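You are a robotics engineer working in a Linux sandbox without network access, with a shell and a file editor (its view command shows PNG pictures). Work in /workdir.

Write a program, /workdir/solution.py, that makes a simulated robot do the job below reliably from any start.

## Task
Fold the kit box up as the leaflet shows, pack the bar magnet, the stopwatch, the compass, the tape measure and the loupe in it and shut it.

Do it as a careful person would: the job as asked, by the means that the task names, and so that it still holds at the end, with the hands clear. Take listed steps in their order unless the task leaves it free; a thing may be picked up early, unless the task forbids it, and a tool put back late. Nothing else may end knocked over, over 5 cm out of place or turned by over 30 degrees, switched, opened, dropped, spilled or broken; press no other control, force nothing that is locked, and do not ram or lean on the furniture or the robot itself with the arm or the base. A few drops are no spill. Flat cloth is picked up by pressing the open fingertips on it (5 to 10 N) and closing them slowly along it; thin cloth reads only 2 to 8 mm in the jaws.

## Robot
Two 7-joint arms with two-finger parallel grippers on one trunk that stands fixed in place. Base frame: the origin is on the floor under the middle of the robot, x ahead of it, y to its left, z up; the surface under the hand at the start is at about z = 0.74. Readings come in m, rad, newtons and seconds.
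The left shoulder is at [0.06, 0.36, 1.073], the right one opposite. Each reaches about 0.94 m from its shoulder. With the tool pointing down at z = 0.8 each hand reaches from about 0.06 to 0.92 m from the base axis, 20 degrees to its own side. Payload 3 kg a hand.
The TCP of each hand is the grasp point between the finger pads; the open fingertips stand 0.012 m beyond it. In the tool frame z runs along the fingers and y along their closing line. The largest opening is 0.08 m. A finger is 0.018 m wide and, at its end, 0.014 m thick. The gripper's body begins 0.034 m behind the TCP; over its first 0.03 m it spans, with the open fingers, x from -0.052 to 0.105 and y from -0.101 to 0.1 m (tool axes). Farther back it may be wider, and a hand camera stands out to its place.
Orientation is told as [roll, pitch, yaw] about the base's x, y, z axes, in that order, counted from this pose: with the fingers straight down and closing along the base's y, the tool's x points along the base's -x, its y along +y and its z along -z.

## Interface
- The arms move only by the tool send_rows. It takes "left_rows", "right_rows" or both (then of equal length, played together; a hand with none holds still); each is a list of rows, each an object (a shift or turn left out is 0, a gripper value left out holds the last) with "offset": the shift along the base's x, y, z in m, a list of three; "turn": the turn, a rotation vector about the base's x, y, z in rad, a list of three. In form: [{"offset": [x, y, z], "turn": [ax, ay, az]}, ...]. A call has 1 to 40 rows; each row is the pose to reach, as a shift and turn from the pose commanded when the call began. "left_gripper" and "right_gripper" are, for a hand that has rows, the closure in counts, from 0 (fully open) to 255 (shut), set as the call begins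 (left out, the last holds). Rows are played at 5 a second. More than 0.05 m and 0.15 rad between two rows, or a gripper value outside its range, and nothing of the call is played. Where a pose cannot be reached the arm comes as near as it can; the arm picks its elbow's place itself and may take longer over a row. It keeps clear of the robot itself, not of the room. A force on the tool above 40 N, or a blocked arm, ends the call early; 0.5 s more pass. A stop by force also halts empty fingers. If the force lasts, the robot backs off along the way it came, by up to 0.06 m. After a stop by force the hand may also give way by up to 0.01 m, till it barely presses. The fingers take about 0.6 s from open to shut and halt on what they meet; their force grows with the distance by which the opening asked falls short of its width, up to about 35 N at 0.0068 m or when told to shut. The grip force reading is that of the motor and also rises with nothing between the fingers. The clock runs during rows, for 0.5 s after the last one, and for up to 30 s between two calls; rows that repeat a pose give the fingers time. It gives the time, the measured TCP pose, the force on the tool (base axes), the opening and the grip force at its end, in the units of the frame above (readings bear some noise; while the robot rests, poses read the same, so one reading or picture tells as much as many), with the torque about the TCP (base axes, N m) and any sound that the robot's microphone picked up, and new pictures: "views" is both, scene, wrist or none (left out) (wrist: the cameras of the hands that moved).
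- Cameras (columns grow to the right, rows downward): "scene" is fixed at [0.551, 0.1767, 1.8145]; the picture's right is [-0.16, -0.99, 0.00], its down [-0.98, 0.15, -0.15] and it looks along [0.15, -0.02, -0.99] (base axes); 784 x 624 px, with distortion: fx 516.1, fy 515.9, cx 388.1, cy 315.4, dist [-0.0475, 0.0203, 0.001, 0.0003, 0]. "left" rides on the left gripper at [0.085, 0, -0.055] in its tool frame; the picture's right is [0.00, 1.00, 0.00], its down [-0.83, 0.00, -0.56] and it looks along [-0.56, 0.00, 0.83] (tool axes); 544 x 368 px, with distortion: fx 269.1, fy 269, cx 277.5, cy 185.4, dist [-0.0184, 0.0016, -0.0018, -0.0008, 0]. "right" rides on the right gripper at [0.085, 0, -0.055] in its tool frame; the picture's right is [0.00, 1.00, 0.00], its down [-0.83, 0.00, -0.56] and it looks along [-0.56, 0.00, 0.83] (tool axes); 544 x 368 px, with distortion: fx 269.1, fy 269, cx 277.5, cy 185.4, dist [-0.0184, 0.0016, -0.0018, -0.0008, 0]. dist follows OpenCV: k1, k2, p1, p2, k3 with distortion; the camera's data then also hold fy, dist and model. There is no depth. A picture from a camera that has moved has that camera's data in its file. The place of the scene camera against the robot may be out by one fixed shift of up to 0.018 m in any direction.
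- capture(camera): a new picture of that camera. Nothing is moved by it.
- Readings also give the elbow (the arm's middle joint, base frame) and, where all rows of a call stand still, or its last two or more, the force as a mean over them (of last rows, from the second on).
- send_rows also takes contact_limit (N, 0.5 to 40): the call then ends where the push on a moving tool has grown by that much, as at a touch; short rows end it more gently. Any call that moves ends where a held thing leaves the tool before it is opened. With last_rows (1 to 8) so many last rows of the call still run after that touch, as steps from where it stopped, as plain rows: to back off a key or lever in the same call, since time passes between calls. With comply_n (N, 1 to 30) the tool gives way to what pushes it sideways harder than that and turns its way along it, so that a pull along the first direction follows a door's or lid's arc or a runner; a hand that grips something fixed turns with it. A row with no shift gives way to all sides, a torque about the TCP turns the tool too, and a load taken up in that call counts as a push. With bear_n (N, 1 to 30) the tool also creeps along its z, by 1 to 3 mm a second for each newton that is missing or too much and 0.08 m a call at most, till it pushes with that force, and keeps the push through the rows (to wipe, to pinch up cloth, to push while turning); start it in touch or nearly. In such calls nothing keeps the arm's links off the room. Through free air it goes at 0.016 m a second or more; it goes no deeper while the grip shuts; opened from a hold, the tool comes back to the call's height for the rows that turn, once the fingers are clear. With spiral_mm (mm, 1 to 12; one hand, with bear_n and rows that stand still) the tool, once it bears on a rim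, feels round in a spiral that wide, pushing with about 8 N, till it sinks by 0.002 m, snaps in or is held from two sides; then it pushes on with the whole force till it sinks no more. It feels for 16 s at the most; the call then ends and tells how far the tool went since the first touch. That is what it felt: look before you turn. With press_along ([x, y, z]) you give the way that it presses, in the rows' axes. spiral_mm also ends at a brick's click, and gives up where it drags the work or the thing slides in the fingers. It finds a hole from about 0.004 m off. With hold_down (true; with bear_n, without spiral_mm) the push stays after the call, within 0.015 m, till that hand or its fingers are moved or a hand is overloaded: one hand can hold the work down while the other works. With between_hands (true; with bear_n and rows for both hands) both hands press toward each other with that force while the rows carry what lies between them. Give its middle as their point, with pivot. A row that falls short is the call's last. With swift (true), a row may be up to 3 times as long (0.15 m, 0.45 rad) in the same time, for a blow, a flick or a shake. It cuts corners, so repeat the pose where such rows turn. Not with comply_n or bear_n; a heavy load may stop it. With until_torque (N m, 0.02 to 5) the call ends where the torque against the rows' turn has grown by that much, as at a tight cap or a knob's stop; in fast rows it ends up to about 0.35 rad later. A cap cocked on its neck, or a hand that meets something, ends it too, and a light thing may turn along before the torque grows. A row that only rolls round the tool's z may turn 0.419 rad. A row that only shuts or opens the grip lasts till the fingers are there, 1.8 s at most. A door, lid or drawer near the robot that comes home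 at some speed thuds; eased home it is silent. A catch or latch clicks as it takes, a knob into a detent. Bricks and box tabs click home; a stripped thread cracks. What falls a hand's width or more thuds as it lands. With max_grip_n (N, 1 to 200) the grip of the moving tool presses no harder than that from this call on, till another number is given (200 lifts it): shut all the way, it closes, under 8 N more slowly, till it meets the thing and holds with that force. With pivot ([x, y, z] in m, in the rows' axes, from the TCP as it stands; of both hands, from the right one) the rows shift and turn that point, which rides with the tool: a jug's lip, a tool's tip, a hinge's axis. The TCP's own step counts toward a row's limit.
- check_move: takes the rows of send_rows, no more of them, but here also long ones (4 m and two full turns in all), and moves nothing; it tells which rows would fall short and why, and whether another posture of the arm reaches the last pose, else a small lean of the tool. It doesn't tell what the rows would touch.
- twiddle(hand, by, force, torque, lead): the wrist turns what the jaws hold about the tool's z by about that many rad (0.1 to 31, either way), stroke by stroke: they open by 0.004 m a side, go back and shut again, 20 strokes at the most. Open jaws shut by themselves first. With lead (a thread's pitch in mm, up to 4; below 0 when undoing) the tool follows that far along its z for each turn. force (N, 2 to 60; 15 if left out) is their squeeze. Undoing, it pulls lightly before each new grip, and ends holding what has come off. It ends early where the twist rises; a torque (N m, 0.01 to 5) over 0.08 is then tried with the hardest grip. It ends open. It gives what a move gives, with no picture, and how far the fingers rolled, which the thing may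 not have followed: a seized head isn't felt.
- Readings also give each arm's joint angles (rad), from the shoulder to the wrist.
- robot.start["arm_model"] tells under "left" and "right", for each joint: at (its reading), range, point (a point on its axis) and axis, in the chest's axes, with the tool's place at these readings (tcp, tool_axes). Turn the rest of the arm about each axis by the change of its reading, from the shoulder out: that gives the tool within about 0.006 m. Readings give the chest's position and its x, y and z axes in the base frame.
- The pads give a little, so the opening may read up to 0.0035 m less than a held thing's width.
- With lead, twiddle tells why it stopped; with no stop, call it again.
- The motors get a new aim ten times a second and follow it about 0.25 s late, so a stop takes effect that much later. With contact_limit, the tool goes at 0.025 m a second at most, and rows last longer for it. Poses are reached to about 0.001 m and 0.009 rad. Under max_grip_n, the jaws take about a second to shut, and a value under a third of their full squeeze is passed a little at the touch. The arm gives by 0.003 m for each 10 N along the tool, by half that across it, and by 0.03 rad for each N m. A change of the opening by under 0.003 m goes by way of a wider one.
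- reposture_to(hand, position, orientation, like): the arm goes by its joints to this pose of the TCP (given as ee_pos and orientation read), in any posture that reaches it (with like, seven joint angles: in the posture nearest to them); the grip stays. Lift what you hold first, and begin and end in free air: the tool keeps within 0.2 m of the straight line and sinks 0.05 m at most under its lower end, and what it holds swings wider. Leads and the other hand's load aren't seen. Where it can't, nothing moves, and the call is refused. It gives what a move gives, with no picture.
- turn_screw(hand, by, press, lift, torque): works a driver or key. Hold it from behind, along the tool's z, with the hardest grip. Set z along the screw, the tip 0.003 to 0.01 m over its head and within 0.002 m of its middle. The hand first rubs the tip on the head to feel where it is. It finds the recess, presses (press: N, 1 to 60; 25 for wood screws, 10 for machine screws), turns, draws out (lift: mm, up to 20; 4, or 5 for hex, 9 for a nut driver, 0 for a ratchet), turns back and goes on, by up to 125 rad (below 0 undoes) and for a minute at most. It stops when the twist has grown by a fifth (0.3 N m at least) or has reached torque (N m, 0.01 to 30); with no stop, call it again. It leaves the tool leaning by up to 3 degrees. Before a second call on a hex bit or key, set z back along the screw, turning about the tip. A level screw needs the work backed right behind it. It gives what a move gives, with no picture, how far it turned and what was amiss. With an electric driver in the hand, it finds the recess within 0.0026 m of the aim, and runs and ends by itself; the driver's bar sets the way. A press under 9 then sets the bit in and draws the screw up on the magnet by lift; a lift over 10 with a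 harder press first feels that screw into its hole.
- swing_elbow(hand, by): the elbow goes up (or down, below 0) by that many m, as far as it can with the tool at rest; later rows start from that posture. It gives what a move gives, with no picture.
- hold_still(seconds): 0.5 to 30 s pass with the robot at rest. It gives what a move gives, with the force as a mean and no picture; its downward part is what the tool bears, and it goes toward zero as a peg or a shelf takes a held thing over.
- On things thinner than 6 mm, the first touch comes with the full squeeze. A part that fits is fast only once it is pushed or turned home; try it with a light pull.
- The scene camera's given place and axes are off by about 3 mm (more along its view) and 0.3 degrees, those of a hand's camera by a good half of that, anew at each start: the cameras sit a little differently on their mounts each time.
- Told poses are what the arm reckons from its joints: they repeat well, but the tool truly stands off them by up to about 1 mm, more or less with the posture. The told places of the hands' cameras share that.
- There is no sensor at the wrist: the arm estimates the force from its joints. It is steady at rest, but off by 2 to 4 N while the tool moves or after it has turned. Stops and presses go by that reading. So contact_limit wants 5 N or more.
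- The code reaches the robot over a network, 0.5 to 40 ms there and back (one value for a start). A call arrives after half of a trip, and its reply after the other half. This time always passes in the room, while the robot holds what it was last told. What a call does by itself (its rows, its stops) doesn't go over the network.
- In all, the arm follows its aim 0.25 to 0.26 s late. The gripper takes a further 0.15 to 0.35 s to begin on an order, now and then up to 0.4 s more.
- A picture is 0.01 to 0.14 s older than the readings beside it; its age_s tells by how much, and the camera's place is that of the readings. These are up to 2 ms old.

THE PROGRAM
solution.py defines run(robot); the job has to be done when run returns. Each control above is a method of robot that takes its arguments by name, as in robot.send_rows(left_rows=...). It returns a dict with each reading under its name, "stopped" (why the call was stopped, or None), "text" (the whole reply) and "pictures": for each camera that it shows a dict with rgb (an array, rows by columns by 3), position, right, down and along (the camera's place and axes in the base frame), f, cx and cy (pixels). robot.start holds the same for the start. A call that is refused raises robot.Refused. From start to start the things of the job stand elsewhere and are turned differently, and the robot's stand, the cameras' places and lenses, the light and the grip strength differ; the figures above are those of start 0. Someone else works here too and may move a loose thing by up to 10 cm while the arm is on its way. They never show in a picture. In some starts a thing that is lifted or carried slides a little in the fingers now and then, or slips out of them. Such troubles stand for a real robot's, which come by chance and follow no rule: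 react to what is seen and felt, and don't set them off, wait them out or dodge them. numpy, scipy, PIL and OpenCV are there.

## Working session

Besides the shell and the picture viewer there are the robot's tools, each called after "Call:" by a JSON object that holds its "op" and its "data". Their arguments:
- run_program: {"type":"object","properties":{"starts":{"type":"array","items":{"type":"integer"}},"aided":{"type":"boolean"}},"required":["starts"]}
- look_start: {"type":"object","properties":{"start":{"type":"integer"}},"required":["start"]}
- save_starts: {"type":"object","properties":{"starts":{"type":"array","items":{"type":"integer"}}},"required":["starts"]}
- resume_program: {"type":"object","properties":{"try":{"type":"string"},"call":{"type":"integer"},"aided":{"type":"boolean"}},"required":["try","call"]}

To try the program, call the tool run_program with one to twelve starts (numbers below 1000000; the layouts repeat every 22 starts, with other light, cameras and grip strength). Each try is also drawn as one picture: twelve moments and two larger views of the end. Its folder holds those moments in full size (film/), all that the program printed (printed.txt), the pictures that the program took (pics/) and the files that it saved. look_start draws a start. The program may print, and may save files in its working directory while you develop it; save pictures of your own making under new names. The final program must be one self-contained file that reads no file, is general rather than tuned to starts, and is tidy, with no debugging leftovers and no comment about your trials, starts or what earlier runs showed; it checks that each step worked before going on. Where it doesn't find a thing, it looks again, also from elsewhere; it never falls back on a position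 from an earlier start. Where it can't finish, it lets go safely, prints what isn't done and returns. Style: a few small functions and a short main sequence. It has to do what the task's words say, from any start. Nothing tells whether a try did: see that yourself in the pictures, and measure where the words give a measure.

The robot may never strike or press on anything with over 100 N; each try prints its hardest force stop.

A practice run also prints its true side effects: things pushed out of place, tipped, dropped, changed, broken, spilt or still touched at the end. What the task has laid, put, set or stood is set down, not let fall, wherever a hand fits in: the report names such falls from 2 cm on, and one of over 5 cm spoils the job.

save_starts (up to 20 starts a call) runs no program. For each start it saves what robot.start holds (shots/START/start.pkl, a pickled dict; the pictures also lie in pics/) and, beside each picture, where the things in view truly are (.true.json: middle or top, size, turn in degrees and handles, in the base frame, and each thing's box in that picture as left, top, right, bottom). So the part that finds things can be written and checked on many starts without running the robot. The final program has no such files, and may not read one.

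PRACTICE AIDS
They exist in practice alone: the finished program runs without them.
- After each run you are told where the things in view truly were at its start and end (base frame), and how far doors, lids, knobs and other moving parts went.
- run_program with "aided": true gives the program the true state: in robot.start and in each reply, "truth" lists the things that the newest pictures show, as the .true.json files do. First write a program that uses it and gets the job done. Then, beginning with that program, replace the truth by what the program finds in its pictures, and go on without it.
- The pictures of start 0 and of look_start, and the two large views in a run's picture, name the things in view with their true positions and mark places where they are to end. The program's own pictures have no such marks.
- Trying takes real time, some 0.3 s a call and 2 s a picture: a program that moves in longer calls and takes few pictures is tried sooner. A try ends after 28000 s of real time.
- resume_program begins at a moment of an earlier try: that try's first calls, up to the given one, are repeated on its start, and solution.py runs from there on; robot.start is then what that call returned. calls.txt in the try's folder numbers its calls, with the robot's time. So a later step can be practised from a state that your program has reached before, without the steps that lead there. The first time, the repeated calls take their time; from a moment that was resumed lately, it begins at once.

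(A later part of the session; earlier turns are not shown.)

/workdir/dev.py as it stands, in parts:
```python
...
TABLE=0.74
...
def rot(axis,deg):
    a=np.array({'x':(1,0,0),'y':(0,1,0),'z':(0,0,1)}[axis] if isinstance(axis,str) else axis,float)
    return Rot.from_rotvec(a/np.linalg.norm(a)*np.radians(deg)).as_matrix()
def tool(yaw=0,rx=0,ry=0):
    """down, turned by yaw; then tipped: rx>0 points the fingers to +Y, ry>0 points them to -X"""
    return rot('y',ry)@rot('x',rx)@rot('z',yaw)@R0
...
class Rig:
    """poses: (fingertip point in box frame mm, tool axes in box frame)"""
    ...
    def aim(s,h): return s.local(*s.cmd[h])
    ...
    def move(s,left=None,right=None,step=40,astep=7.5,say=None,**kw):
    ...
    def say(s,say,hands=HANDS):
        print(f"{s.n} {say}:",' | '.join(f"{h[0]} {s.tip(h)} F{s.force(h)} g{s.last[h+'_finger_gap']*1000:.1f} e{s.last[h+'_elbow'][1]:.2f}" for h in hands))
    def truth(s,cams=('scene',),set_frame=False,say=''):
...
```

```bash
cd /workdir
cat > st.py <<'EOF'
EDGE=0.520
DOWN=(0,0,-1)
def V(*a): return np.array(a,float)
def press(g,h,pose,force,z0=9,**kw):
    p,R=pose; p=np.array(p,float)
    g.move(**{h:[(np.r_[p[:2],z0+25],R),(np.r_[p[:2],z0+6],R),(np.r_[p[:2],z0],R)]})
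    g.move(**{h:(np.r_[p[:2],z0-10],R)},contact_limit=5,step=0.8)
    g.move(**{h:[g.aim(h)]*6},bear_n=force,press_along=DOWN,**kw)
def lift(g,h,dz=30):
    p,R=g.aim(h); g.move(**{h:[(p+(0,0,k),R) for k in (2,5,10,dz)]})
def counts(gap): return int(round(255*(1-gap/80)))
def pad(H,out,L,phi,R,gap=80,s=12,off=0,up=V(0,0,1)):
    """pad of the outer finger on the outside of a panel: hinge H, flat direction out, length L"""
    ph=np.radians(phi); u=out*np.cos(ph)+up*np.sin(ph); n=out*np.sin(ph)-up*np.cos(ph)
    d=-R[:,2]; c=R[:,1]*-np.sign(R[:,1]@out)
    e=H+L*u+1.5*n
    e=e-s*(d if u@c<0 else u)
    return (e+c*(gap/2-off),R)
def drag_to(g,goal,yaw=0):
    g.move(right=(V(0,-60,120),tool(90,rx=10)))
    for i in range(5):
        now=np.degrees(np.arctan2(g.B[1,0],g.B[0,0]))
        d=g.B.T@(np.r_[goal,TABLE]-g.o)*1000; Q=rot('z',yaw-now)
        print('err',d,yaw-now)
        if np.linalg.norm(d)<3 and abs(yaw-now)<1: return
        press(g,'right',((0,-60,0),tool(90,rx=10)),15)
        p,R=g.aim('right')
        g.move(right=(Q@p+d*1.05,Q@R),step=10,astep=2,bear_n=15,press_along=DOWN)
        lift(g,'right'); g.truth(('scene','left'),set_frame=True)
def far_side(g):
    e=(EDGE-g.o[0])*1000
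    Rr=tool(90,rx=18); Rl=tool(-90,rx=-12,ry=22)
    H=V(86.6,35,2.5); X=V(1,0,0)
    g.move(right=(V(e,-55,40),Rr),right_gripper=counts(36),left=(pad(H,X,51.6,0,Rl,off=12)[0]+(0,0,120),Rl),left_gripper=0,say='over')
    press(g,'right',((e,-55,0),Rr),12)
    p,R=g.aim('right'); piv=V(e,-55,0); Q=rot('y',-9)
    g.move(right=(piv+Q@(p-piv),Q@R),astep=1,bear_n=12,press_along=DOWN,hold_down=True,say='rock',views='both'); g.truth((None,))
    c=Rl[:,1]*-np.sign(Rl[0,1])
    g.move(left=[(V(147,35,40)+40*c,Rl),(V(147,35,6)+40*c,Rl),(V(128,35,6)+40*c,Rl)],step=8,say='under',views='both'); g.truth((None,))
    p,R=g.aim('right')
    g.move(right=[(piv+Q.T@(p-piv),Q.T@R)]*4,astep=1,bear_n=25,press_along=DOWN,hold_down=True,say='back',views='both'); g.truth((None,))
    for a0,a1 in ((20,45),(50,90),(95,130)):
        g.move(left=[pad(H,X,51.6,a,Rl,off=-2) for a in range(a0,a1+1,5)],step=5,say=f'at{a1}',views='both'); g.truth((None,))
    g.r.hold_still(seconds=5)
    g.move(left=[pad(H,X,51.6,a,Rl,off=2) for a in range(120,59,-10)],step=10)
    lift(g,'left',90); lift(g,'right',90); g.truth(('scene','left'),True)
EOF
cat > e1.py <<'EOF'
def run(robot):
    g=Rig(robot); g.truth((None,),True)
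    drag_to(g,(0.575,0.04))
    far_side(g)
EOF
cat dev.py st.py e1.py > solution.py; cat > tmp/reach.py <<'EOF'
import sys; sys.path.insert(0,'.')
exec(open('dev.py').read()); exec(open('st.py').read())
import kin
print(open('kin.py').read())
EOF
python tmp/reach.py
```

```text
"""offline Panda model (world frame, m)"""
import numpy as np, pickle
from scipy.spatial.transform import Rotation as Rot
from scipy.optimize import least_squares
AM=pickle.load(open('/workdir/shots/0/start.pkl','rb'))['arm_model']
CH=np.array([0,0,1.073])
def rodr(a,t):
    Kx=np.array([[0,-a[2],a[1]],[a[2],0,-a[0]],[-a[1],a[0],0]])
    return np.eye(3)+np.sin(t)*Kx+(1-np.cos(t))*Kx@Kx
def fk(h,q):
    m=AM[h]; R=np.eye(3); t=np.zeros(3); pts=[]; axs=[]
    for i in range(7):
        a=np.array(m['axis'][i]); a/=np.linalg.norm(a); p=np.array(m['point'][i])
        pts.append(R@p+t+CH); axs.append(R@a)
        Ri=rodr(a,q[i]-m['at'][i]); t=t+R@(p-Ri@p); R=R@Ri
    return R@np.array(m['tcp'])+t+CH, R@np.array(m['tool_axes']).T, np.array(pts), np.array(axs)
def ik(h,p,R,q0=None,w=0.003):
    m=AM[h]; lo,hi=np.array(m['range']).T
    q0=np.array(m['at'] if q0 is None else q0)
    def f(q):
        P,Q,_,_=fk(h,q)
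        return np.r_[(P-p)*10,Rot.from_matrix(Q@R.T).as_rotvec(),w*(q-q0)]
    r=least_squares(f,np.clip(q0,lo+1e-3,hi-1e-3),bounds=(lo,hi))
    return r.x,np.linalg.norm(r.fun[:3])*100,np.degrees(np.linalg.norm(r.fun[3:6]))
```

Call:
{"op": "run_program", "data": {"starts": [0], "aided": true}}

```text
start 0: the program ran to its end; ended at 56 s after 31 calls; force stops 1, the hardest at 40 N; side effects: none; picture: runs/020_start0/film.png
truly, at the start (base frame, m): kit box middle [0.732, 0.029, 0.741], turned 177.0 degrees; bar magnet middle [0.75, 0.37, 0.748], turned -79.0 degrees; kit box inside top [0.732, 0.027, 0.743], turned 177.0 degrees; stopwatch middle [0.815, -0.362, 0.748], turned -69.0 degrees; compass middle [0.585, 0.304, 0.748], turned -109.0 degrees; tape measure middle [0.905, 0.254, 0.749], turned -109.0 degrees; loupe middle [0.684, -0.37, 0.751], turned -77.0 degrees; kit box right lid wing middle [0.62, -0.179, 0.741], turned to 0.0 degrees (shut 90.0, open 0.0); kit box lid flap middle [0.717, -0.278, 0.741], turned to 0.0 degrees (shut 90.0, open 0.0); kit box lid middle [0.722, -0.18, 0.741], turned to 0.0 degrees (shut 90.0, open 0.0); kit box right back ear middle [0.615, -0.073, 0.741], turned to 0.0 degrees (shut 90.0, open 0.0); kit box left lid wing middle [0.824, -0.188, 0.741], turned to 0.0 degrees (shut 90.0, open 0.0); kit box back wall middle [0.727, -0.078, 0.741], turned to -0.0 degrees (shut 90.0, open 0.0); kit box right front ear middle [0.625, 0.142, 0.741], turned to -0.0 degrees (shut 90.0, open 0.0); kit box left back ear middle [0.839, -0.083, 0.741], turned to 0.0 degrees (shut 90.0, open 0.0); kit box inner wall middle [0.74, 0.193, 0.741], turned to -0.0 degrees (shut 90.0, open 0.0)
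truly, at the end (base frame, m): kit box middle [0.571, 0.042, 0.741], turned -175.0 degrees; bar magnet middle [0.75, 0.37, 0.748], turned -79.0 degrees; kit box inside top [0.571, 0.041, 0.743], turned -175.0 degrees; stopwatch middle [0.815, -0.362, 0.748], turned -69.0 degrees; compass middle [0.585, 0.304, 0.748], turned -109.0 degrees; tape measure middle [0.905, 0.254, 0.749], turned -109.0 degrees; loupe middle [0.684, -0.37, 0.751], turned -77.0 degrees; kit box left side middle [0.682, 0.053, 0.747], turned to 11.5 degrees (shut 90.0, open 0.0); kit box right back ear middle [0.469, -0.074, 0.742], turned to 0.2 degrees (shut 90.0, open 0.0); kit box back wall middle [0.581, -0.064, 0.742], turned to 0.0 degrees (shut 90.0, open 0.0); kit box right side middle [0.459, 0.032, 0.742], turned to 0.4 degrees (shut 90.0, open 0.0); kit box left front ear middle [0.672, 0.16, 0.747], turned to -0.0 degrees (shut 90.0, open 0.0); kit box front wall middle [0.561, 0.149, 0.742], turned to 0.3 degrees (shut 90.0, open 0.0); kit box left back ear middle [0.692, -0.053, 0.747], turned to 0.1 degrees (shut 90.0, open 0.0); kit box wall top middle [0.558, 0.178, 0.742], turned to 0.1 degrees (shut 90.0, open 0.0); kit box lid middle [0.59, -0.166, 0.742], turned to -0.0 degrees (shut 90.0, open 0.0)
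truly, parts that move: kit box right lid wing turns from 90 (shut) to 0 (open) degrees: 0 at the start, 0 to 0 on the way, 0 at the end; kit box lid flap turns from 90 (shut) to 0 (open) degrees: 0 at the start, 0 to 0 on the way, 0 at the end; kit box lid turns from 90 (shut) to 0 (open) degrees: 0 at the start, -0.6 to 0 on the way, -0 at the end; kit box right back ear turns from 90 (shut) to 0 (open) degrees: 0 at the start, 0 to 0.2 on the way, 0.2 at the end; kit box left lid wing turns from 90 (shut) to 0 (open) degrees: 0 at the start, 0 to 0 on the way, 0 at the end; kit box back wall turns from 90 (shut) to 0 (open) degrees: -0 at the start, -0 to 0.6 on the way, 0 at the end; kit box right front ear turns from 90 (shut) to 0 (open) degrees: -0 at the start, -0 to 0.3 on the way, 0.3 at the end; kit box left back ear turns from 90 (shut) to 0 (open) degrees: 0 at the start, 0 to 0.3 on the way, 0.1 at the end
   T  box [0.732, 0.029, 0.741] yaw -2.6 tilt 0 
err [-157.3    3.8    0. ] 2.6116813778983885
   T  box [0.59, 0.039, 0.741] yaw -2.2 tilt 0 
err [-15.    0.4   0. ] 2.169257589728512
   T  box [0.576, 0.04, 0.742] yaw -0.4 tilt 0 
err [-1. -0.  0.] 0.43405063213940986
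16 over: l [107.5  32.3 120.2] F[-2.3 -2.6  3.2] g79.9 e0.30 | r [-55.2 -55.2  40.4] F[ 1.   2.5 -2.8] g36.2 e-0.31
20 rock: r [-55.4 -54.8   5.8] F[-3.5 -2.7 10.3] g36.2 e-0.28
   T  box [0.576, 0.041, 0.75] yaw -1.0 tilt 9 
21 under: l [92.2 35.  22.9] F[ 0.4 -3.5  5.5] g79.9 e0.29
   T  box [0.576, 0.041, 0.75] yaw -1.0 tilt 9 
22 back: r [-53.9 -54.4   6.5] F[-5.3 -2.3 25.5] g35.3 e-0.30
   T  box [0.577, 0.041, 0.746] yaw -1.0 tilt 4 fS=12
23 at45: l [80.7 33.8 41.1] F[ 1.6 -1.7 -0.4] g79.9 e0.30
   T  box [0.576, 0.041, 0.751] yaw 0.0 tilt 10 fS=15 BW=1 LID=-1
24 at90: l [51.5 37.3 56.9] F[5.2 0.3 0.8] g79.9 e0.30
   T  box [0.568, 0.045, 0.757] yaw 4.0 tilt 18 fS=21
25 at130: l [33.4 43.9 52.3] F[16.4 10.4  5.7] g80.2 e0.31
   T  box [0.558, 0.046, 0.754] yaw 9.0 tilt 18 fS=27
  ! 27 None ['stopped in row 5 (right hand): the force on the tool passed its limit at 40 N (the readings are from after the stop); the commanded pose is now the measured one']
   T  box [0.571, 0.042, 0.741] yaw 5.2 tilt 0 fS=12
```

```bash
cd /workdir && ls runs/020_start0/pics runs/020_start0/film && cat > sheet.py <<'EOF'
import sys,glob,cv2,numpy as np
"""sheet.py run pattern1 pattern2 ... -> tmp/s.png ; pattern may end with @x0,y0,x1,y1"""
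run=glob.glob(f'/workdir/runs/{sys.argv[1]}*')[0]
ims=[]
for p in sys.argv[2:]:
    crop=None
    if '@' in p: p,c=p.split('@'); crop=[int(v) for v in c.split(',')]
    for f in sorted(glob.glob(f'{run}/pics/{p}*.png')+glob.glob(f'{run}/film/{p}*.png')):
        im=cv2.imread(f)
        if crop: im=im[crop[1]:crop[3],crop[0]:crop[2]]
        s=min(480/im.shape[1],340/im.shape[0]); im=cv2.resize(im,None,fx=s,fy=s,interpolation=cv2.INTER_CUBIC if s>1 else cv2.INTER_AREA)
        c=np.zeros((340,480,3),np.uint8); c[:im.shape[0],:im.shape[1]]=im
        cv2.putText(c,f.split('/')[-1][:-4],(4,16),0,0.55,(0,255,255),2); ims.append(c)
n=min(3,len(ims)) if len(ims)!=4 else 2
while len(ims)%n: ims.append(ims[0]*0)
cv2.imwrite('/workdir/tmp/s.png',np.vstack([np.hstack(ims[i:i+n]) for i in range(0,len(ims),n)]))
EOF
cat runs/020_start0/calls.txt | tr '\n' ';'
```

```text
runs/020_start0/film:
00_0s.png
01_7s.png
02_14s.png
03_20s.png
04_21s.png
05_32s.png
06_36s.png
07_41s.png
08_43s.png
09_45s.png
10_56s.png
11_56s.png

runs/020_start0/pics:
000_left.json
000_left.png
000_right.json
000_right.png
000_scene.json
000_scene.png
009_scene.json
009_scene.png
010_left.json
010_left.png
017_scene.json
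017_scene.png
018_left.json
018_left.png
024_right.json
024_right.png
024_scene.json
024_scene.png
025_left.json
025_left.png
025_scene.json
025_scene.png
026_right.json
026_right.png
026_scene.json
026_scene.png
027_left.json
027_left.png
027_scene.json
027_scene.png
028_left.json
028_left.png
028_scene.json
028_scene.png
029_left.json
029_left.png
029_scene.json
029_scene.png
035_scene.json
035_scene.png
036_left.json
036_left.png
1 3.0 s send_rows;2 4.5 s send_rows;3 7.1 s send_rows;4 8.9 s send_rows;5 12.8 s send_rows;6 14.1 s send_rows;7 14.1 s capture;8 14.2 s capture;9 15.3 s send_rows;10 17.3 s send_rows;11 19.0 s send_rows;12 20.0 s send_rows;13 21.3 s send_rows;14 21.3 s capture;15 21.3 s capture;16 24.6 s send_rows;17 25.8 s send_rows;18 27.9 s send_rows;19 29.7 s send_rows;20 32.0 s send_rows;21 35.9 s send_rows;22 38.9 s send_rows;23 40.6 s send_rows;24 43.0 s send_rows;25 45.1 s send_rows;26 50.7 s hold_still;27 52.6 s send_rows;28 54.1 s send_rows;29 55.7 s send_rows;30 55.7 s capture;31 55.7 s capture;
```

```bash
cd /workdir && python sheet.py 020 024_scene@250,250,650,550 024_right 025_left 025_scene@250,250,650,550 026_right 027_left
```

```text
(no output)
```

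View /workdir/tmp/s.png

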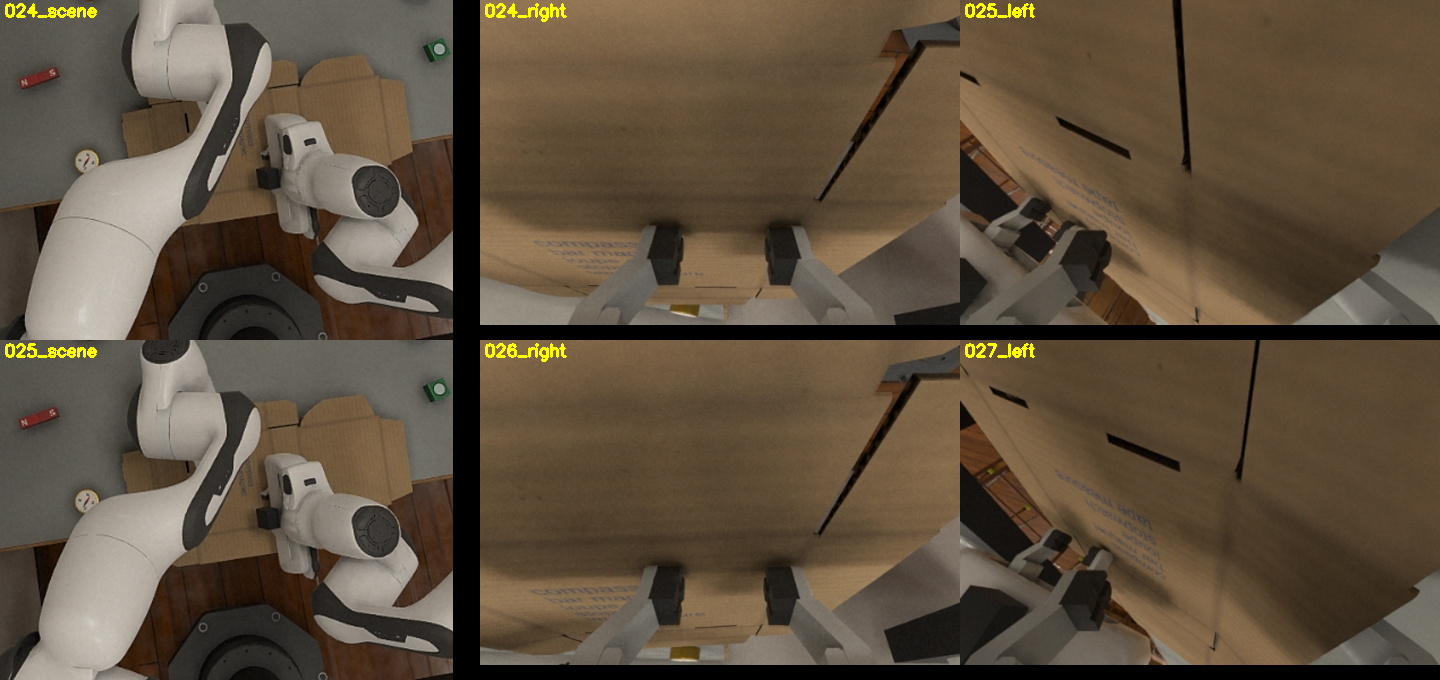

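```bash
cd /workdir && python - <<'EOF'
s=open('st.py').read()
s=s[:s.index('def far_side')]+'''X,Y,Z=np.eye(3)
def sweep(g,h,H,out,L,R,a0,a1,off=-2,step=5,**kw):
    n=int(abs(a1-a0)/5)+1
    return g.move(**{h:[pad(H,out,L,a,R,off=off) for a in np.linspace(a0,a1,n)]},step=step,**kw)
RFAR=tool(-90,rx=-10,ry=22); RNEAR=tool(-90,rx=-10,ry=-20)
def far_side(g):
    e=(EDGE-g.o[0])*1000
    Rr=tool(90,rx=16); Rl=RFAR
    H=V(86.6,35,2.5)
    g.move(right=(V(e+24,-55,40),Rr),right_gripper=0,left=(pad(H,X,51.6,0,Rl,off=12)[0]+(0,0,120),Rl),left_gripper=0)
    press(g,'right',((e+24,-55,0),Rr),12)
    p,R=g.aim('right'); piv=V(e,-55,0); Q=rot('y',-9)
    g.move(right=(piv+Q@(p-piv),Q@R),astep=1,bear_n=12,press_along=DOWN,hold_down=True,say='rock'); g.truth()
    c=Rl[:,1]*-np.sign(Rl[0,1])
    g.move(left=[(V(147,35,40)+40*c,Rl),(V(147,35,6)+40*c,Rl),(V(127,35,6)+40*c,Rl)],step=8,say='under')
    p,R=g.aim('right'); Q=rot('y',10)
    g.move(right=[(piv+Q@(p-piv),Q@R)]*4,astep=1,bear_n=22,press_along=DOWN,hold_down=True,say='back'); g.truth()
    for a0,a1 in ((20,45),(50,80)):
        sweep(g,'left',H,X,51.6,Rl,a0,a1,say=f'at{a1}'); g.truth()
    sweep(g,'left',H,X,51.6,Rl,75,35,off=4,step=10)
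    lift(g,'right',70); g.truth(set_frame=True)
def both_sides(g):
    Rr=tool(0,rx=0,ry=4)
    g.move(right=(V(0,-102,75),Rr),say='turned')
    press(g,'right',((0,-102,0),Rr),22,hold_down=True)
    H=V(86.6,35,2.5)
    sweep(g,'left',H,X,51.6,RFAR,40,135,say='far'); g.truth()
    g.r.hold_still(seconds=5)
    sweep(g,'left',H,X,51.6,RFAR,130,70,off=3,step=10); lift(g,'left',70); g.truth()
    H=V(-86.6,35,2.5); p,R=pad(H,-X,51.6,0,RNEAR,off=8,s=16)
    g.move(left=[(V(p[0],p[1],110),R)],say='near over')
    g.move(left=[(p+(0,0,30),R),(p,R)],step=15,say='near under')
    sweep(g,'left',H,-X,51.6,RNEAR,0,135,say='near'); g.truth()
    g.r.hold_still(seconds=5)
    sweep(g,'left',H,-X,51.6,RNEAR,130,70,off=3,step=10); lift(g,'left',70); g.truth(('scene','left'),True)
'''
open('st.py','w').write(s)
EOF
cat > e1.py <<'EOF'
def run(robot):
    g=Rig(robot); g.truth(('scene','left'),True)
    far_side(g); both_sides(g)
EOF
cat dev.py st.py e1.py > solution.py
```

```text
(no output)
```

Call:
{"op": "resume_program", "data": {"try": "runs/020_start0", "call": 13, "aided": true}}

```text
start 0: the program ran to its end; ended at 90 s after 37 calls; force stops 0; side effects: kit box is still touched; kit box lid is still touched; picture: runs/021_start0/film.png
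truly, at the start (base frame, m): kit box middle [0.732, 0.029, 0.741], turned 177.0 degrees; bar magnet middle [0.75, 0.37, 0.748], turned -79.0 degrees; kit box inside top [0.732, 0.027, 0.743], turned 177.0 degrees; stopwatch middle [0.815, -0.362, 0.748], turned -69.0 degrees; compass middle [0.585, 0.304, 0.748], turned -109.0 degrees; tape measure middle [0.905, 0.254, 0.749], turned -109.0 degrees; loupe middle [0.684, -0.37, 0.751], turned -77.0 degrees; kit box right lid wing middle [0.62, -0.179, 0.741], turned to 0.0 degrees (shut 90.0, open 0.0); kit box lid flap middle [0.717, -0.278, 0.741], turned to 0.0 degrees (shut 90.0, open 0.0); kit box lid middle [0.722, -0.18, 0.741], turned to 0.0 degrees (shut 90.0, open 0.0); kit box right back ear middle [0.615, -0.073, 0.741], turned to 0.0 degrees (shut 90.0, open 0.0); kit box left lid wing middle [0.824, -0.188, 0.741], turned to 0.0 degrees (shut 90.0, open 0.0); kit box back wall middle [0.727, -0.078, 0.741], turned to -0.0 degrees (shut 90.0, open 0.0); kit box right front ear middle [0.625, 0.142, 0.741], turned to -0.0 degrees (shut 90.0, open 0.0); kit box left back ear middle [0.839, -0.083, 0.741], turned to 0.0 degrees (shut 90.0, open 0.0); kit box inner wall middle [0.74, 0.193, 0.741], turned to -0.0 degrees (shut 90.0, open 0.0)
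truly, at the end (base frame, m): kit box middle [0.58, 0.043, 0.741], turned 180.0 degrees; bar magnet middle [0.75, 0.37, 0.748], turned -79.0 degrees; kit box inside top [0.58, 0.042, 0.743], turned 180.0 degrees; stopwatch middle [0.815, -0.362, 0.748], turned -69.0 degrees; compass middle [0.585, 0.304, 0.748], turned -109.0 degrees; tape measure middle [0.905, 0.254, 0.749], turned -109.0 degrees; loupe middle [0.684, -0.37, 0.751], turned -77.0 degrees; kit box back wall middle [0.579, -0.064, 0.741], turned to -0.1 degrees (shut 90.0, open 0.0); kit box right back ear middle [0.486, -0.063, 0.766], turned to 0.2 degrees (shut 90.0, open 0.0); kit box left back ear middle [0.672, -0.064, 0.766], turned to -0.8 degrees (shut 90.0, open 0.0); kit box lid middle [0.578, -0.166, 0.741], turned to 0.1 degrees (shut 90.0, open 0.0); kit box right side middle [0.487, 0.044, 0.766], turned to 75.2 degrees (shut 90.0, open 0.0); kit box right front ear middle [0.488, 0.151, 0.766], turned to 0.3 degrees (shut 90.0, open 0.0); kit box left side middle [0.672, 0.043, 0.766], turned to 76.7 degrees (shut 90.0, open 0.0); kit box right lid wing middle [0.477, -0.169, 0.741], turned to 0.0 degrees (shut 90.0, open 0.0); kit box left lid wing middle [0.68, -0.17, 0.742], turned to 0.2 degrees (shut 90.0, open 0.0)
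truly, parts that move: kit box right lid wing turns from 90 (shut) to 0 (open) degrees: 0 at the start, 0 to 0 on the way, 0 at the end; kit box lid flap turns from 90 (shut) to 0 (open) degrees: 0 at the start, 0 to 0 on the way, 0 at the end; kit box lid turns from 90 (shut) to 0 (open) degrees: 0 at the start, -0.2 to 0.1 on the way, 0.1 at the end; kit box right back ear turns from 90 (shut) to 0 (open) degrees: 0 at the start, 0 to 0.2 on the way, 0.2 at the end; kit box left lid wing turns from 90 (shut) to 0 (open) degrees: 0 at the start, 0 to 0.2 on the way, 0.2 at the end; kit box back wall turns from 90 (shut) to 0 (open) degrees: -0 at the start, -0.1 to 4.6 on the way, -0.1 at the end; kit box right front ear turns from 90 (shut) to 0 (open) degrees: -0 at the start, -0 to 0.3 on the way, 0.3 at the end; kit box left back ear turns from 90 (shut) to 0 (open) degrees: 0 at the start, -1 to 3.2 on the way, -0.8 at the end
   T  box [0.576, 0.04, 0.742] yaw -0.4 tilt 0 
7 rock: r [-32.1 -55.4   9. ] F[-2.2 -3.2 11.7] g79.9 e-0.27
   T  box [0.576, 0.04, 0.75] yaw -1.0 tilt 8 
9 under: l [91.7 34.9 22.6] F[ 0.8 -3.6  4. ] g79.9 e0.29
10 back: r [-30.2 -54.5   6.4] F[-4.5 -4.7 21.1] g79.7 e-0.30
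   T  box [0.577, 0.041, 0.748] yaw -0.4 tilt 4 fS=18 fBE=3 BW=5
12 at45: l [80.3 32.8 41.9] F[-1.9 -2.3 -1.2] g79.9 e0.29
   T  box [0.577, 0.041, 0.747] yaw -0.4 tilt 4 fS=45 fBE=1 BW=4
14 at80: l [56.6 34.5 57.2] F[ 2.  -2.8 -1.2] g79.9 e0.30
   T  box [0.577, 0.042, 0.744] yaw -0.4 tilt 2 fS=83 fBE=-1 BW=2
   T  box [0.576, 0.041, 0.741] yaw 0.0 tilt 0 fS=39 fBE=-1
19 turned: r [  -1.4 -103.9   69.9] F[-7.   2.6 -1.4] g79.9 e-0.25
23 far: l [22.1 34.6 49.2] F[ 0.7 -3.1  4. ] g79.9 e0.30
   T  box [0.576, 0.043, 0.741] yaw 0.4 tilt 0 fS=134 fBE=-1
   T  box [0.576, 0.043, 0.741] yaw 0.4 tilt 0 fS=78 fBE=-1
28 near over: l [-102.6   31.7  111. ] F[-3.  -2.9  4.7] g79.9 e0.27
29 near under: l [-102.8   31.7   -1.7] F[-3.5 -2.8  5.2] g79.9 e0.18
30 near: l [-20.8  34.4  48.1] F[-6.5 -4.5  7.5] g79.9 e0.25
   T  box [0.58, 0.043, 0.741] yaw -0.4 tilt 0 nS=130 fS=77 fBE=-1
   T  box [0.58, 0.043, 0.741] yaw -0.4 tilt 0 nS=75 fS=77 fBE=-1
```

```bash
cd /workdir
cat >> st.py <<'EOF'
def ear(g,h,sx,sy,gap=19):
    R=tool(-90*sy,rx=-8*sy); z=25
    P=lambda x,y,zz=z:(V(sx*x,sy*y,zz),R)
    g.move(**{h:[P(150,116,100)],h+'_gripper':counts(50)})
    g.move(**{h:[P(150,116)]},step=25)
    g.move(**{h:[P(130,116),P(100,116),P(84,108),P(78,92),P(78,50)]},step=7,say='swept'); g.truth()
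    g.move(**{h:[P(78,50)]*25,h+'_gripper':counts(gap)},say='pinched'); g.truth()
    g.move(**{h:[P(78,50)]*3,h+'_gripper':counts(50)})
    g.move(**{h:[P(78,70),P(78,92),P(78,92,100)]},step=15)
def ears(g):
    for sx in (-1,1): ear(g,'left',sx,1)
    lift(g,'right',90); g.truth(('scene','left'),True)
    R=tool(-90,rx=-10)
    g.move(left=(V(0,163,100),R),left_gripper=0,right=(V(0,-160,100),tool(90,rx=8)))
    press(g,'left',((0,163,0),R),25,hold_down=True)
    for sx in (-1,1): ear(g,'right',sx,-1)
    lift(g,'left',90); g.truth(('scene','left'),True)
EOF
cat > e1.py <<'EOF'
def run(robot):
    g=Rig(robot); g.truth(('scene','left'),True)
    ears(g)
EOF
cat dev.py st.py e1.py > solution.py; tail -3 runs/021_start0/calls.txt
```

```text
48 90.4 s send_rows
49 90.4 s capture
50 90.4 s capture
```

Call:
{"op": "resume_program", "data": {"try": "runs/021_start0", "call": 48, "aided": true}}

```text
start 0: the program ran to its end; ended at 174 s after 44 calls; force stops 1, the hardest at 40 N; side effects: none; picture: runs/022_start0/film.png
truly, at the start (base frame, m): kit box middle [0.732, 0.029, 0.741], turned 177.0 degrees; bar magnet middle [0.75, 0.37, 0.748], turned -79.0 degrees; kit box inside top [0.732, 0.027, 0.743], turned 177.0 degrees; stopwatch middle [0.815, -0.362, 0.748], turned -69.0 degrees; compass middle [0.585, 0.304, 0.748], turned -109.0 degrees; tape measure middle [0.905, 0.254, 0.749], turned -109.0 degrees; loupe middle [0.684, -0.37, 0.751], turned -77.0 degrees; kit box right lid wing middle [0.62, -0.179, 0.741], turned to 0.0 degrees (shut 90.0, open 0.0); kit box lid flap middle [0.717, -0.278, 0.741], turned to 0.0 degrees (shut 90.0, open 0.0); kit box lid middle [0.722, -0.18, 0.741], turned to 0.0 degrees (shut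 90.0, open 0.0); kit box right back ear middle [0.615, -0.073, 0.741], turned to 0.0 degrees (shut 90.0, open 0.0); kit box left lid wing middle [0.824, -0.188, 0.741], turned to 0.0 degrees (shut 90.0, open 0.0); kit box back wall middle [0.727, -0.078, 0.741], turned to -0.0 degrees (shut 90.0, open 0.0); kit box right front ear middle [0.625, 0.142, 0.741], turned to -0.0 degrees (shut 90.0, open 0.0); kit box left back ear middle [0.839, -0.083, 0.741], turned to 0.0 degrees (shut 90.0, open 0.0); kit box inner wall middle [0.74, 0.193, 0.741], turned to -0.0 degrees (shut 90.0, open 0.0)
truly, at the end (base frame, m): kit box middle [0.634, 0.022, 0.742], turned 166.0 degrees; bar magnet middle [0.75, 0.37, 0.748], turned -79.0 degrees; kit box inside top [0.634, 0.02, 0.743], turned 166.0 degrees; stopwatch middle [0.815, -0.362, 0.748], turned -69.0 degrees; tape measure middle [0.905, 0.254, 0.749], turned -109.0 degrees; loupe middle [0.684, -0.37, 0.751], turned -77.0 degrees; kit box left back ear middle [0.677, -0.071, 0.773], turned to 89.0 degrees (shut 90.0, open 0.0); kit box inner wall middle [0.675, 0.181, 0.742], turned to 0.3 degrees (shut 90.0, open 0.0); kit box wall top middle [0.668, 0.154, 0.742], turned to -0.3 degrees (shut 90.0, open 0.0); kit box front wall middle [0.661, 0.126, 0.742], turned to 0.0 degrees (shut 90.0, open 0.0); kit box right front ear middle [0.571, 0.149, 0.766], turned to 0.5 degrees (shut 90.0, open 0.0); kit box left front ear middle [0.751, 0.103, 0.766], turned to -0.1 degrees (shut 90.0, open 0.0); kit box left side middle [0.724, -0.001, 0.766], turned to 75.8 degrees (shut 90.0, open 0.0); kit box back wall middle [0.607, -0.082, 0.741], turned to 0.0 degrees (shut 90.0, open 0.0); kit box left lid wing middle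 [0.68, -0.209, 0.742], turned to 0.2 degrees (shut 90.0, open 0.0); kit box right back ear middle [0.551, -0.038, 0.773], turned to 89.3 degrees (shut 90.0, open 0.0)
truly, parts that move: kit box right lid wing turns from 90 (shut) to 0 (open) degrees: 0 at the start, 0 to 0 on the way, 0 at the end; kit box lid flap turns from 90 (shut) to 0 (open) degrees: 0 at the start, 0 to 0 on the way, 0 at the end; kit box lid turns from 90 (shut) to 0 (open) degrees: 0 at the start, -0.2 to 0.1 on the way, -0 at the end; kit box right back ear turns from 90 (shut) to 0 (open) degrees: 0 at the start, -1.1 to 153.2 on the way, 89.3 at the end; kit box left lid wing turns from 90 (shut) to 0 (open) degrees: 0 at the start, 0 to 0.2 on the way, 0.2 at the end; kit box back wall turns from 90 (shut) to 0 (open) degrees: -0 at the start, -0.1 to 4.6 on the way, 0 at the end; kit box right front ear turns from 90 (shut) to 0 (open) degrees: -0 at the start, -0 to 0.5 on the way, 0.5 at the end; kit box left back ear turns from 90 (shut) to 0 (open) degrees: 0 at the start, -1 to 154 on the way, 89 at the end
   T  box [0.58, 0.043, 0.741] yaw -0.4 tilt 0 nS=75 fS=77 fBE=-1
  ! 5 swept ['stopped in row 20 (right hand): the force on the tool passed its limit at 40 N (the readings are from after the stop); the commanded pose is now the measured one']
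5 swept: l [-77.6  68.3  28.8] F[-4.9 -3.5  4.8] g49.9 e0.30
   T  box [0.616, 0.029, 0.741] yaw -11.3 tilt 0 nS=94 fS=77 nBE=-1 fBE=-1
7 pinched: l [-78.3  49.5  26.3] F[-3.4 -2.8  4.1] g19.0 e0.29
   T  box [0.621, 0.026, 0.741] yaw -12.6 tilt 0 nS=75 fS=77 nBE=-1 fBE=-1
13 swept: l [77.  49.4 26. ] F[-3.3 -2.6  4.2] g49.9 e0.30
   T  box [0.632, 0.023, 0.741] yaw -14.8 tilt 0 fS=77 nBE=-1 WT=1 IW=1
15 pinched: l [76.7 49.4 25.8] F[-3.8 -2.4  4.1] g19.0 e0.30
   T  box [0.632, 0.023, 0.741] yaw -14.8 tilt 0 fS=76 nBE=-1 WT=1 IW=1
   T  box [0.632, 0.023, 0.742] yaw -15.0 tilt 0 nS=75 nBE=-1 fBE=-1 WT=1 IW=1
28 swept: r [-72.4 -56.   31.9] F[ 5.1 -2.8  2.7] g50.2 e-0.26
   T  box [0.634, 0.022, 0.742] yaw -14.5 tilt 0 nS=77 nBE=128
30 pinched: r [-73.2 -55.4  32.4] F[ 2.6 -1.8  4.7] g19.4 e-0.26
   T  box [0.635, 0.022, 0.741] yaw -14.9 tilt 0 nS=94 nBE=153
36 swept: r [ 82.6 -56.   32.5] F[ 4.3 -3.6  3.1] g50.4 e-0.28
   T  box [0.635, 0.022, 0.742] yaw -14.0 tilt 0 fS=77 nBE=89 fBE=131
38 pinched: r [ 82.5 -56.4  32. ] F[ 6.6 -3.1  2.7] g18.5 e-0.28
   T  box [0.635, 0.022, 0.742] yaw -15.0 tilt 0 fS=89 nBE=89 fBE=154
   T  box [0.634, 0.022, 0.742] yaw -14.0 tilt 0 fS=76 nBE=89 fBE=89
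```

```bash
cd /workdir && ls runs/022_start0/pics | grep png | head -8 | tr '\n' ' '; ls runs/022_start0/film | tr '\n' ' '; sed -n 49,60p runs/022_start0/calls.txt | tr '\n' ';'; f=($(ls runs/022_start0/pics | grep scene.png | head -4 | sed 's/.png//')); python sheet.py 022 ${f[1]}@250,250,650,550 ${f[2]}@250,250,650,550 00_ 01_
```

```text
065_scene.png 066_left.png 071_scene.png 074_scene.png 081_scene.png 083_scene.png 087_scene.png 088_left.png 00_20s.png 01_39s.png 02_51s.png 03_71s.png 04_86s.png 05_98s.png 06_103s.png 07_121s.png 08_134s.png 09_150s.png 10_163s.png 11_174s.png 49 90.4 s capture;50 90.4 s capture;51 92.3 s send_rows;52 93.4 s send_rows;53 97.8 s send_rows;54 97.8 s capture;55 103.3 s send_rows;56 103.3 s capture;57 104.9 s send_rows;58 107.3 s send_rows;59 109.8 s send_rows;60 110.9 s send_rows;
```

View /workdir/tmp/s.png

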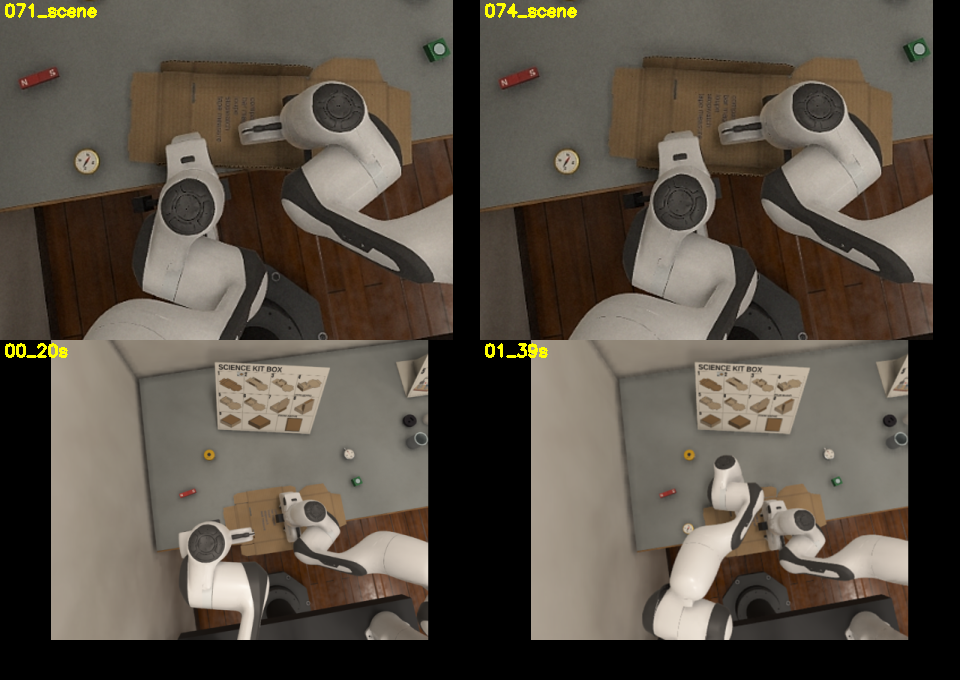

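```bash
cd /workdir && cat > e1.py <<'EOF'
def run(robot):
    g=Rig(robot); g.truth(('scene',),True); g.say('start')
    h='left'; R=tool(-90,rx=-8); P=lambda x,y,zz=25:(V(-x,y,zz),R)
    g.move(left=[P(150,116,100)],left_gripper=counts(50)); g.say('over')
    g.move(left=[P(150,116)],step=25); g.say('down')
    for x in (130,120,110,100,90):
        g.move(left=[P(x,116)],step=5); g.say(x); g.truth()
EOF
cat dev.py st.py e1.py > solution.py
```

```text
(no output)
```

Call:
{"op": "resume_program", "data": {"try": "runs/021_start0", "call": 48, "aided": true}}

```text
start 0: the program ran to its end; ended at 98 s after 13 calls; force stops 0; side effects: kit box is still touched; kit box lid is still touched; kit box right front ear is still touched; picture: runs/023_start0/film.png
truly, at the start (base frame, m): kit box middle [0.732, 0.029, 0.741], turned 177.0 degrees; bar magnet middle [0.75, 0.37, 0.748], turned -79.0 degrees; kit box inside top [0.732, 0.027, 0.743], turned 177.0 degrees; stopwatch middle [0.815, -0.362, 0.748], turned -69.0 degrees; compass middle [0.585, 0.304, 0.748], turned -109.0 degrees; tape measure middle [0.905, 0.254, 0.749], turned -109.0 degrees; loupe middle [0.684, -0.37, 0.751], turned -77.0 degrees; kit box right lid wing middle [0.62, -0.179, 0.741], turned to 0.0 degrees (shut 90.0, open 0.0); kit box lid flap middle [0.717, -0.278, 0.741], turned to 0.0 degrees (shut 90.0, open 0.0); kit box lid middle [0.722, -0.18, 0.741], turned to 0.0 degrees (shut 90.0, open 0.0); kit box right back ear middle [0.615, -0.073, 0.741], turned to 0.0 degrees (shut 90.0, open 0.0); kit box left lid wing middle [0.824, -0.188, 0.741], turned to 0.0 degrees (shut 90.0, open 0.0); kit box back wall middle [0.727, -0.078, 0.741],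 turned to -0.0 degrees (shut 90.0, open 0.0); kit box right front ear middle [0.625, 0.142, 0.741], turned to -0.0 degrees (shut 90.0, open 0.0); kit box left back ear middle [0.839, -0.083, 0.741], turned to 0.0 degrees (shut 90.0, open 0.0); kit box inner wall middle [0.74, 0.193, 0.741], turned to -0.0 degrees (shut 90.0, open 0.0)
truly, at the end (base frame, m): kit box middle [0.589, 0.042, 0.744], turned 177.0 degrees; bar magnet middle [0.75, 0.37, 0.748], turned -79.0 degrees; kit box inside top [0.589, 0.04, 0.745], turned 177.0 degrees; stopwatch middle [0.815, -0.362, 0.748], turned -69.0 degrees; compass middle [0.585, 0.304, 0.748], turned -109.0 degrees; tape measure middle [0.905, 0.254, 0.749], turned -109.0 degrees; loupe middle [0.684, -0.37, 0.751], turned -77.0 degrees; kit box back wall middle [0.583, -0.065, 0.741], turned to 1.4 degrees (shut 90.0, open 0.0); kit box right front ear middle [0.527, 0.152, 0.766], turned to 14.6 degrees (shut 90.0, open 0.0); kit box right back ear middle [0.507, -0.061, 0.764], turned to -0.3 degrees (shut 90.0, open 0.0); kit box left back ear middle [0.675, -0.071, 0.766], turned to -0.8 degrees (shut 90.0, open 0.0); kit box lid middle [0.577, -0.167, 0.741], turned to 0.1 degrees (shut 90.0, open 0.0); kit box front wall middle [0.596, 0.149, 0.744], turned to -5.9 degrees (shut 90.0, open 0.0); kit box wall top middle [0.597, 0.178, 0.742], turned to 2.7 degrees (shut 90.0, open 0.0); kit box right side middle [0.514, 0.046, 0.767], turned to 115.7 degrees (shut 90.0, open 0.0); kit box inner wall middle [0.599, 0.206, 0.741], turned to 1.9 degrees (shut 90.0, open 0.0)
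truly, parts that move: kit box right lid wing turns from 90 (shut) to 0 (open) degrees: 0 at the start, 0 to 0 on the way, 0 at the end; kit box lid flap turns from 90 (shut) to 0 (open) degrees: 0 at the start, 0 to 0 on the way, 0 at the end; kit box lid turns from 90 (shut) to 0 (open) degrees: 0 at the start, 0 to 0.1 on the way, 0.1 at the end; kit box right back ear turns from 90 (shut) to 0 (open) degrees: 0 at the start, -0.3 to 0.2 on the way, -0.3 at the end; kit box left lid wing turns from 90 (shut) to 0 (open) degrees: 0 at the start, 0 to 0.2 on the way, 0.2 at the end; kit box back wall turns from 90 (shut) to 0 (open) degrees: -0 at the start, -0.1 to 1.4 on the way, 1.4 at the end; kit box right front ear turns from 90 (shut) to 0 (open) degrees: -0 at the start, -0 to 14.6 on the way, 14.6 at the end; kit box left back ear turns from 90 (shut) to 0 (open) degrees: 0 at the start, -0.8 to 0 on the way, -0.8 at the end
   T  box [0.58, 0.043, 0.741] yaw -0.4 tilt 0 nS=75 fS=77 fBE=-1
1 start: l [-71.6  30.3 122.8] F[-2.7 -4.   2.9] g79.9 e0.28 | r [  -1.8 -103.9    3.2] F[-1.9  1.1 22.2] g79.7 e-0.23
2 over: l [-151.   115.1  100.1] F[-3.3 -3.2  4.4] g49.9 e0.33 | r [  -1.8 -103.9    3.2] F[-2.8 -0.1 22.9] g79.7 e-0.23
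3 down: l [-150.6  114.7   26.2] F[-4.  -4.2  4. ] g49.9 e0.32 | r [  -1.9 -103.9    3.2] F[-2.4  1.6 22.5] g79.7 e-0.23
4 130: l [-130.7  115.2   25.8] F[-5.7 -1.9  4.1] g49.9 e0.32 | r [  -1.9 -103.9    3.2] F[-1.9  1.5 22. ] g79.7 e-0.23
   T  box [0.58, 0.043, 0.741] yaw -0.4 tilt 0 nS=86 fS=77 nFE=8 fBE=-1
6 120: l [-120.5  115.1   25.8] F[-5.  -4.5  5.5] g49.9 e0.32 | r [  -1.9 -103.9    3.2] F[-1.9  0.9 21.6] g79.7 e-0.23
   T  box [0.58, 0.043, 0.741] yaw -0.4 tilt 0 nS=96 nFE=11 fBE=-1
8 110: l [-111.5  115.2   26.2] F[-8.4 -2.1  7. ] g49.4 e0.32 | r [  -1.6 -104.     3.3] F[-1.   1.2 20.2] g79.7 e-0.23
   T  box [0.581, 0.043, 0.742] yaw -0.9 tilt 0 nS=103 nFE=14 fBE=-1 FW=-2 WT=1
10 100: l [-101.3  115.4   26. ] F[-10.3  -2.2   8.1] g49.2 e0.32 | r [  -0.5 -104.6    3.4] F[-0.2 -0.5 20.5] g79.9 e-0.24
   T  box [0.584, 0.043, 0.743] yaw -1.7 tilt 1 nS=114 nFE=14 fBE=-1 FW=-5 WT=2 IW=2 BW=1
12 90: l [-92.  116.4  25.8] F[-12.8  -0.2   8. ] g49.0 e0.32 | r [   0.6 -105.4    3.4] F[ 0.7 -2.5 21.9] g79.9 e-0.23
   T  box [0.589, 0.042, 0.744] yaw -3.5 tilt 1 nS=116 nFE=15 fBE=-1 FW=-6 WT=3 IW=2 BW=1
```

```bash
cd /workdir && python - <<'EOF'
s=open('st.py').read()
a=s.index('def ear(');b=s.index('def ears(')
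s=s[:a]+'''def ear(g,h,sx,sy,gap=19):
    def corner(psi,z=20,r=47):
        a=np.radians(psi); R=tool(-90*sy,rx=-8*sy,ry=sx*np.interp(psi,(25,70),(18,0)))
        c=V(sx*(91+1.5*np.cos(a)-r*np.sin(a)),sy*(78.3+1.5*np.sin(a)+r*np.cos(a)),z)
        return (c+9*R[:,0]-25*R[:,1]*np.sign(sx*R[0,1]),R)
    R=tool(-90*sy,rx=-8*sy)
    P=lambda x,y,z=24:(V(sx*x,sy*y,z),R)
    g.move(**{h:[corner(-18,z=100)],h+'_gripper':counts(50)})
    g.move(**{h:[corner(-18)]},step=25)
    for a0,a1 in ((-10,20),(30,50),(60,90)):
        g.move(**{h:[corner(a) for a in range(a0,a1+1,10)]},step=6); g.truth()
    g.move(**{h:[P(30,112),P(45,135),P(78,135)]},step=20); g.truth()
    g.move(**{h:[P(78,50)]},step=7,say='swept'); g.truth()
    g.move(**{h:[P(78,50)]*25,h+'_gripper':counts(gap)})
    g.move(**{h:[P(78,50)]*3,h+'_gripper':counts(50)})
    g.move(**{h:[P(78,70),P(78,92),P(78,92,100)]},step=15)
'''+s[b:]
open('st.py','w').write(s)
EOF
cat > e1.py <<'EOF'
def run(robot):
    g=Rig(robot); g.truth(('scene','left'),True)
    ears(g)
EOF
cat dev.py st.py e1.py > solution.py
```

```text
(no output)
```

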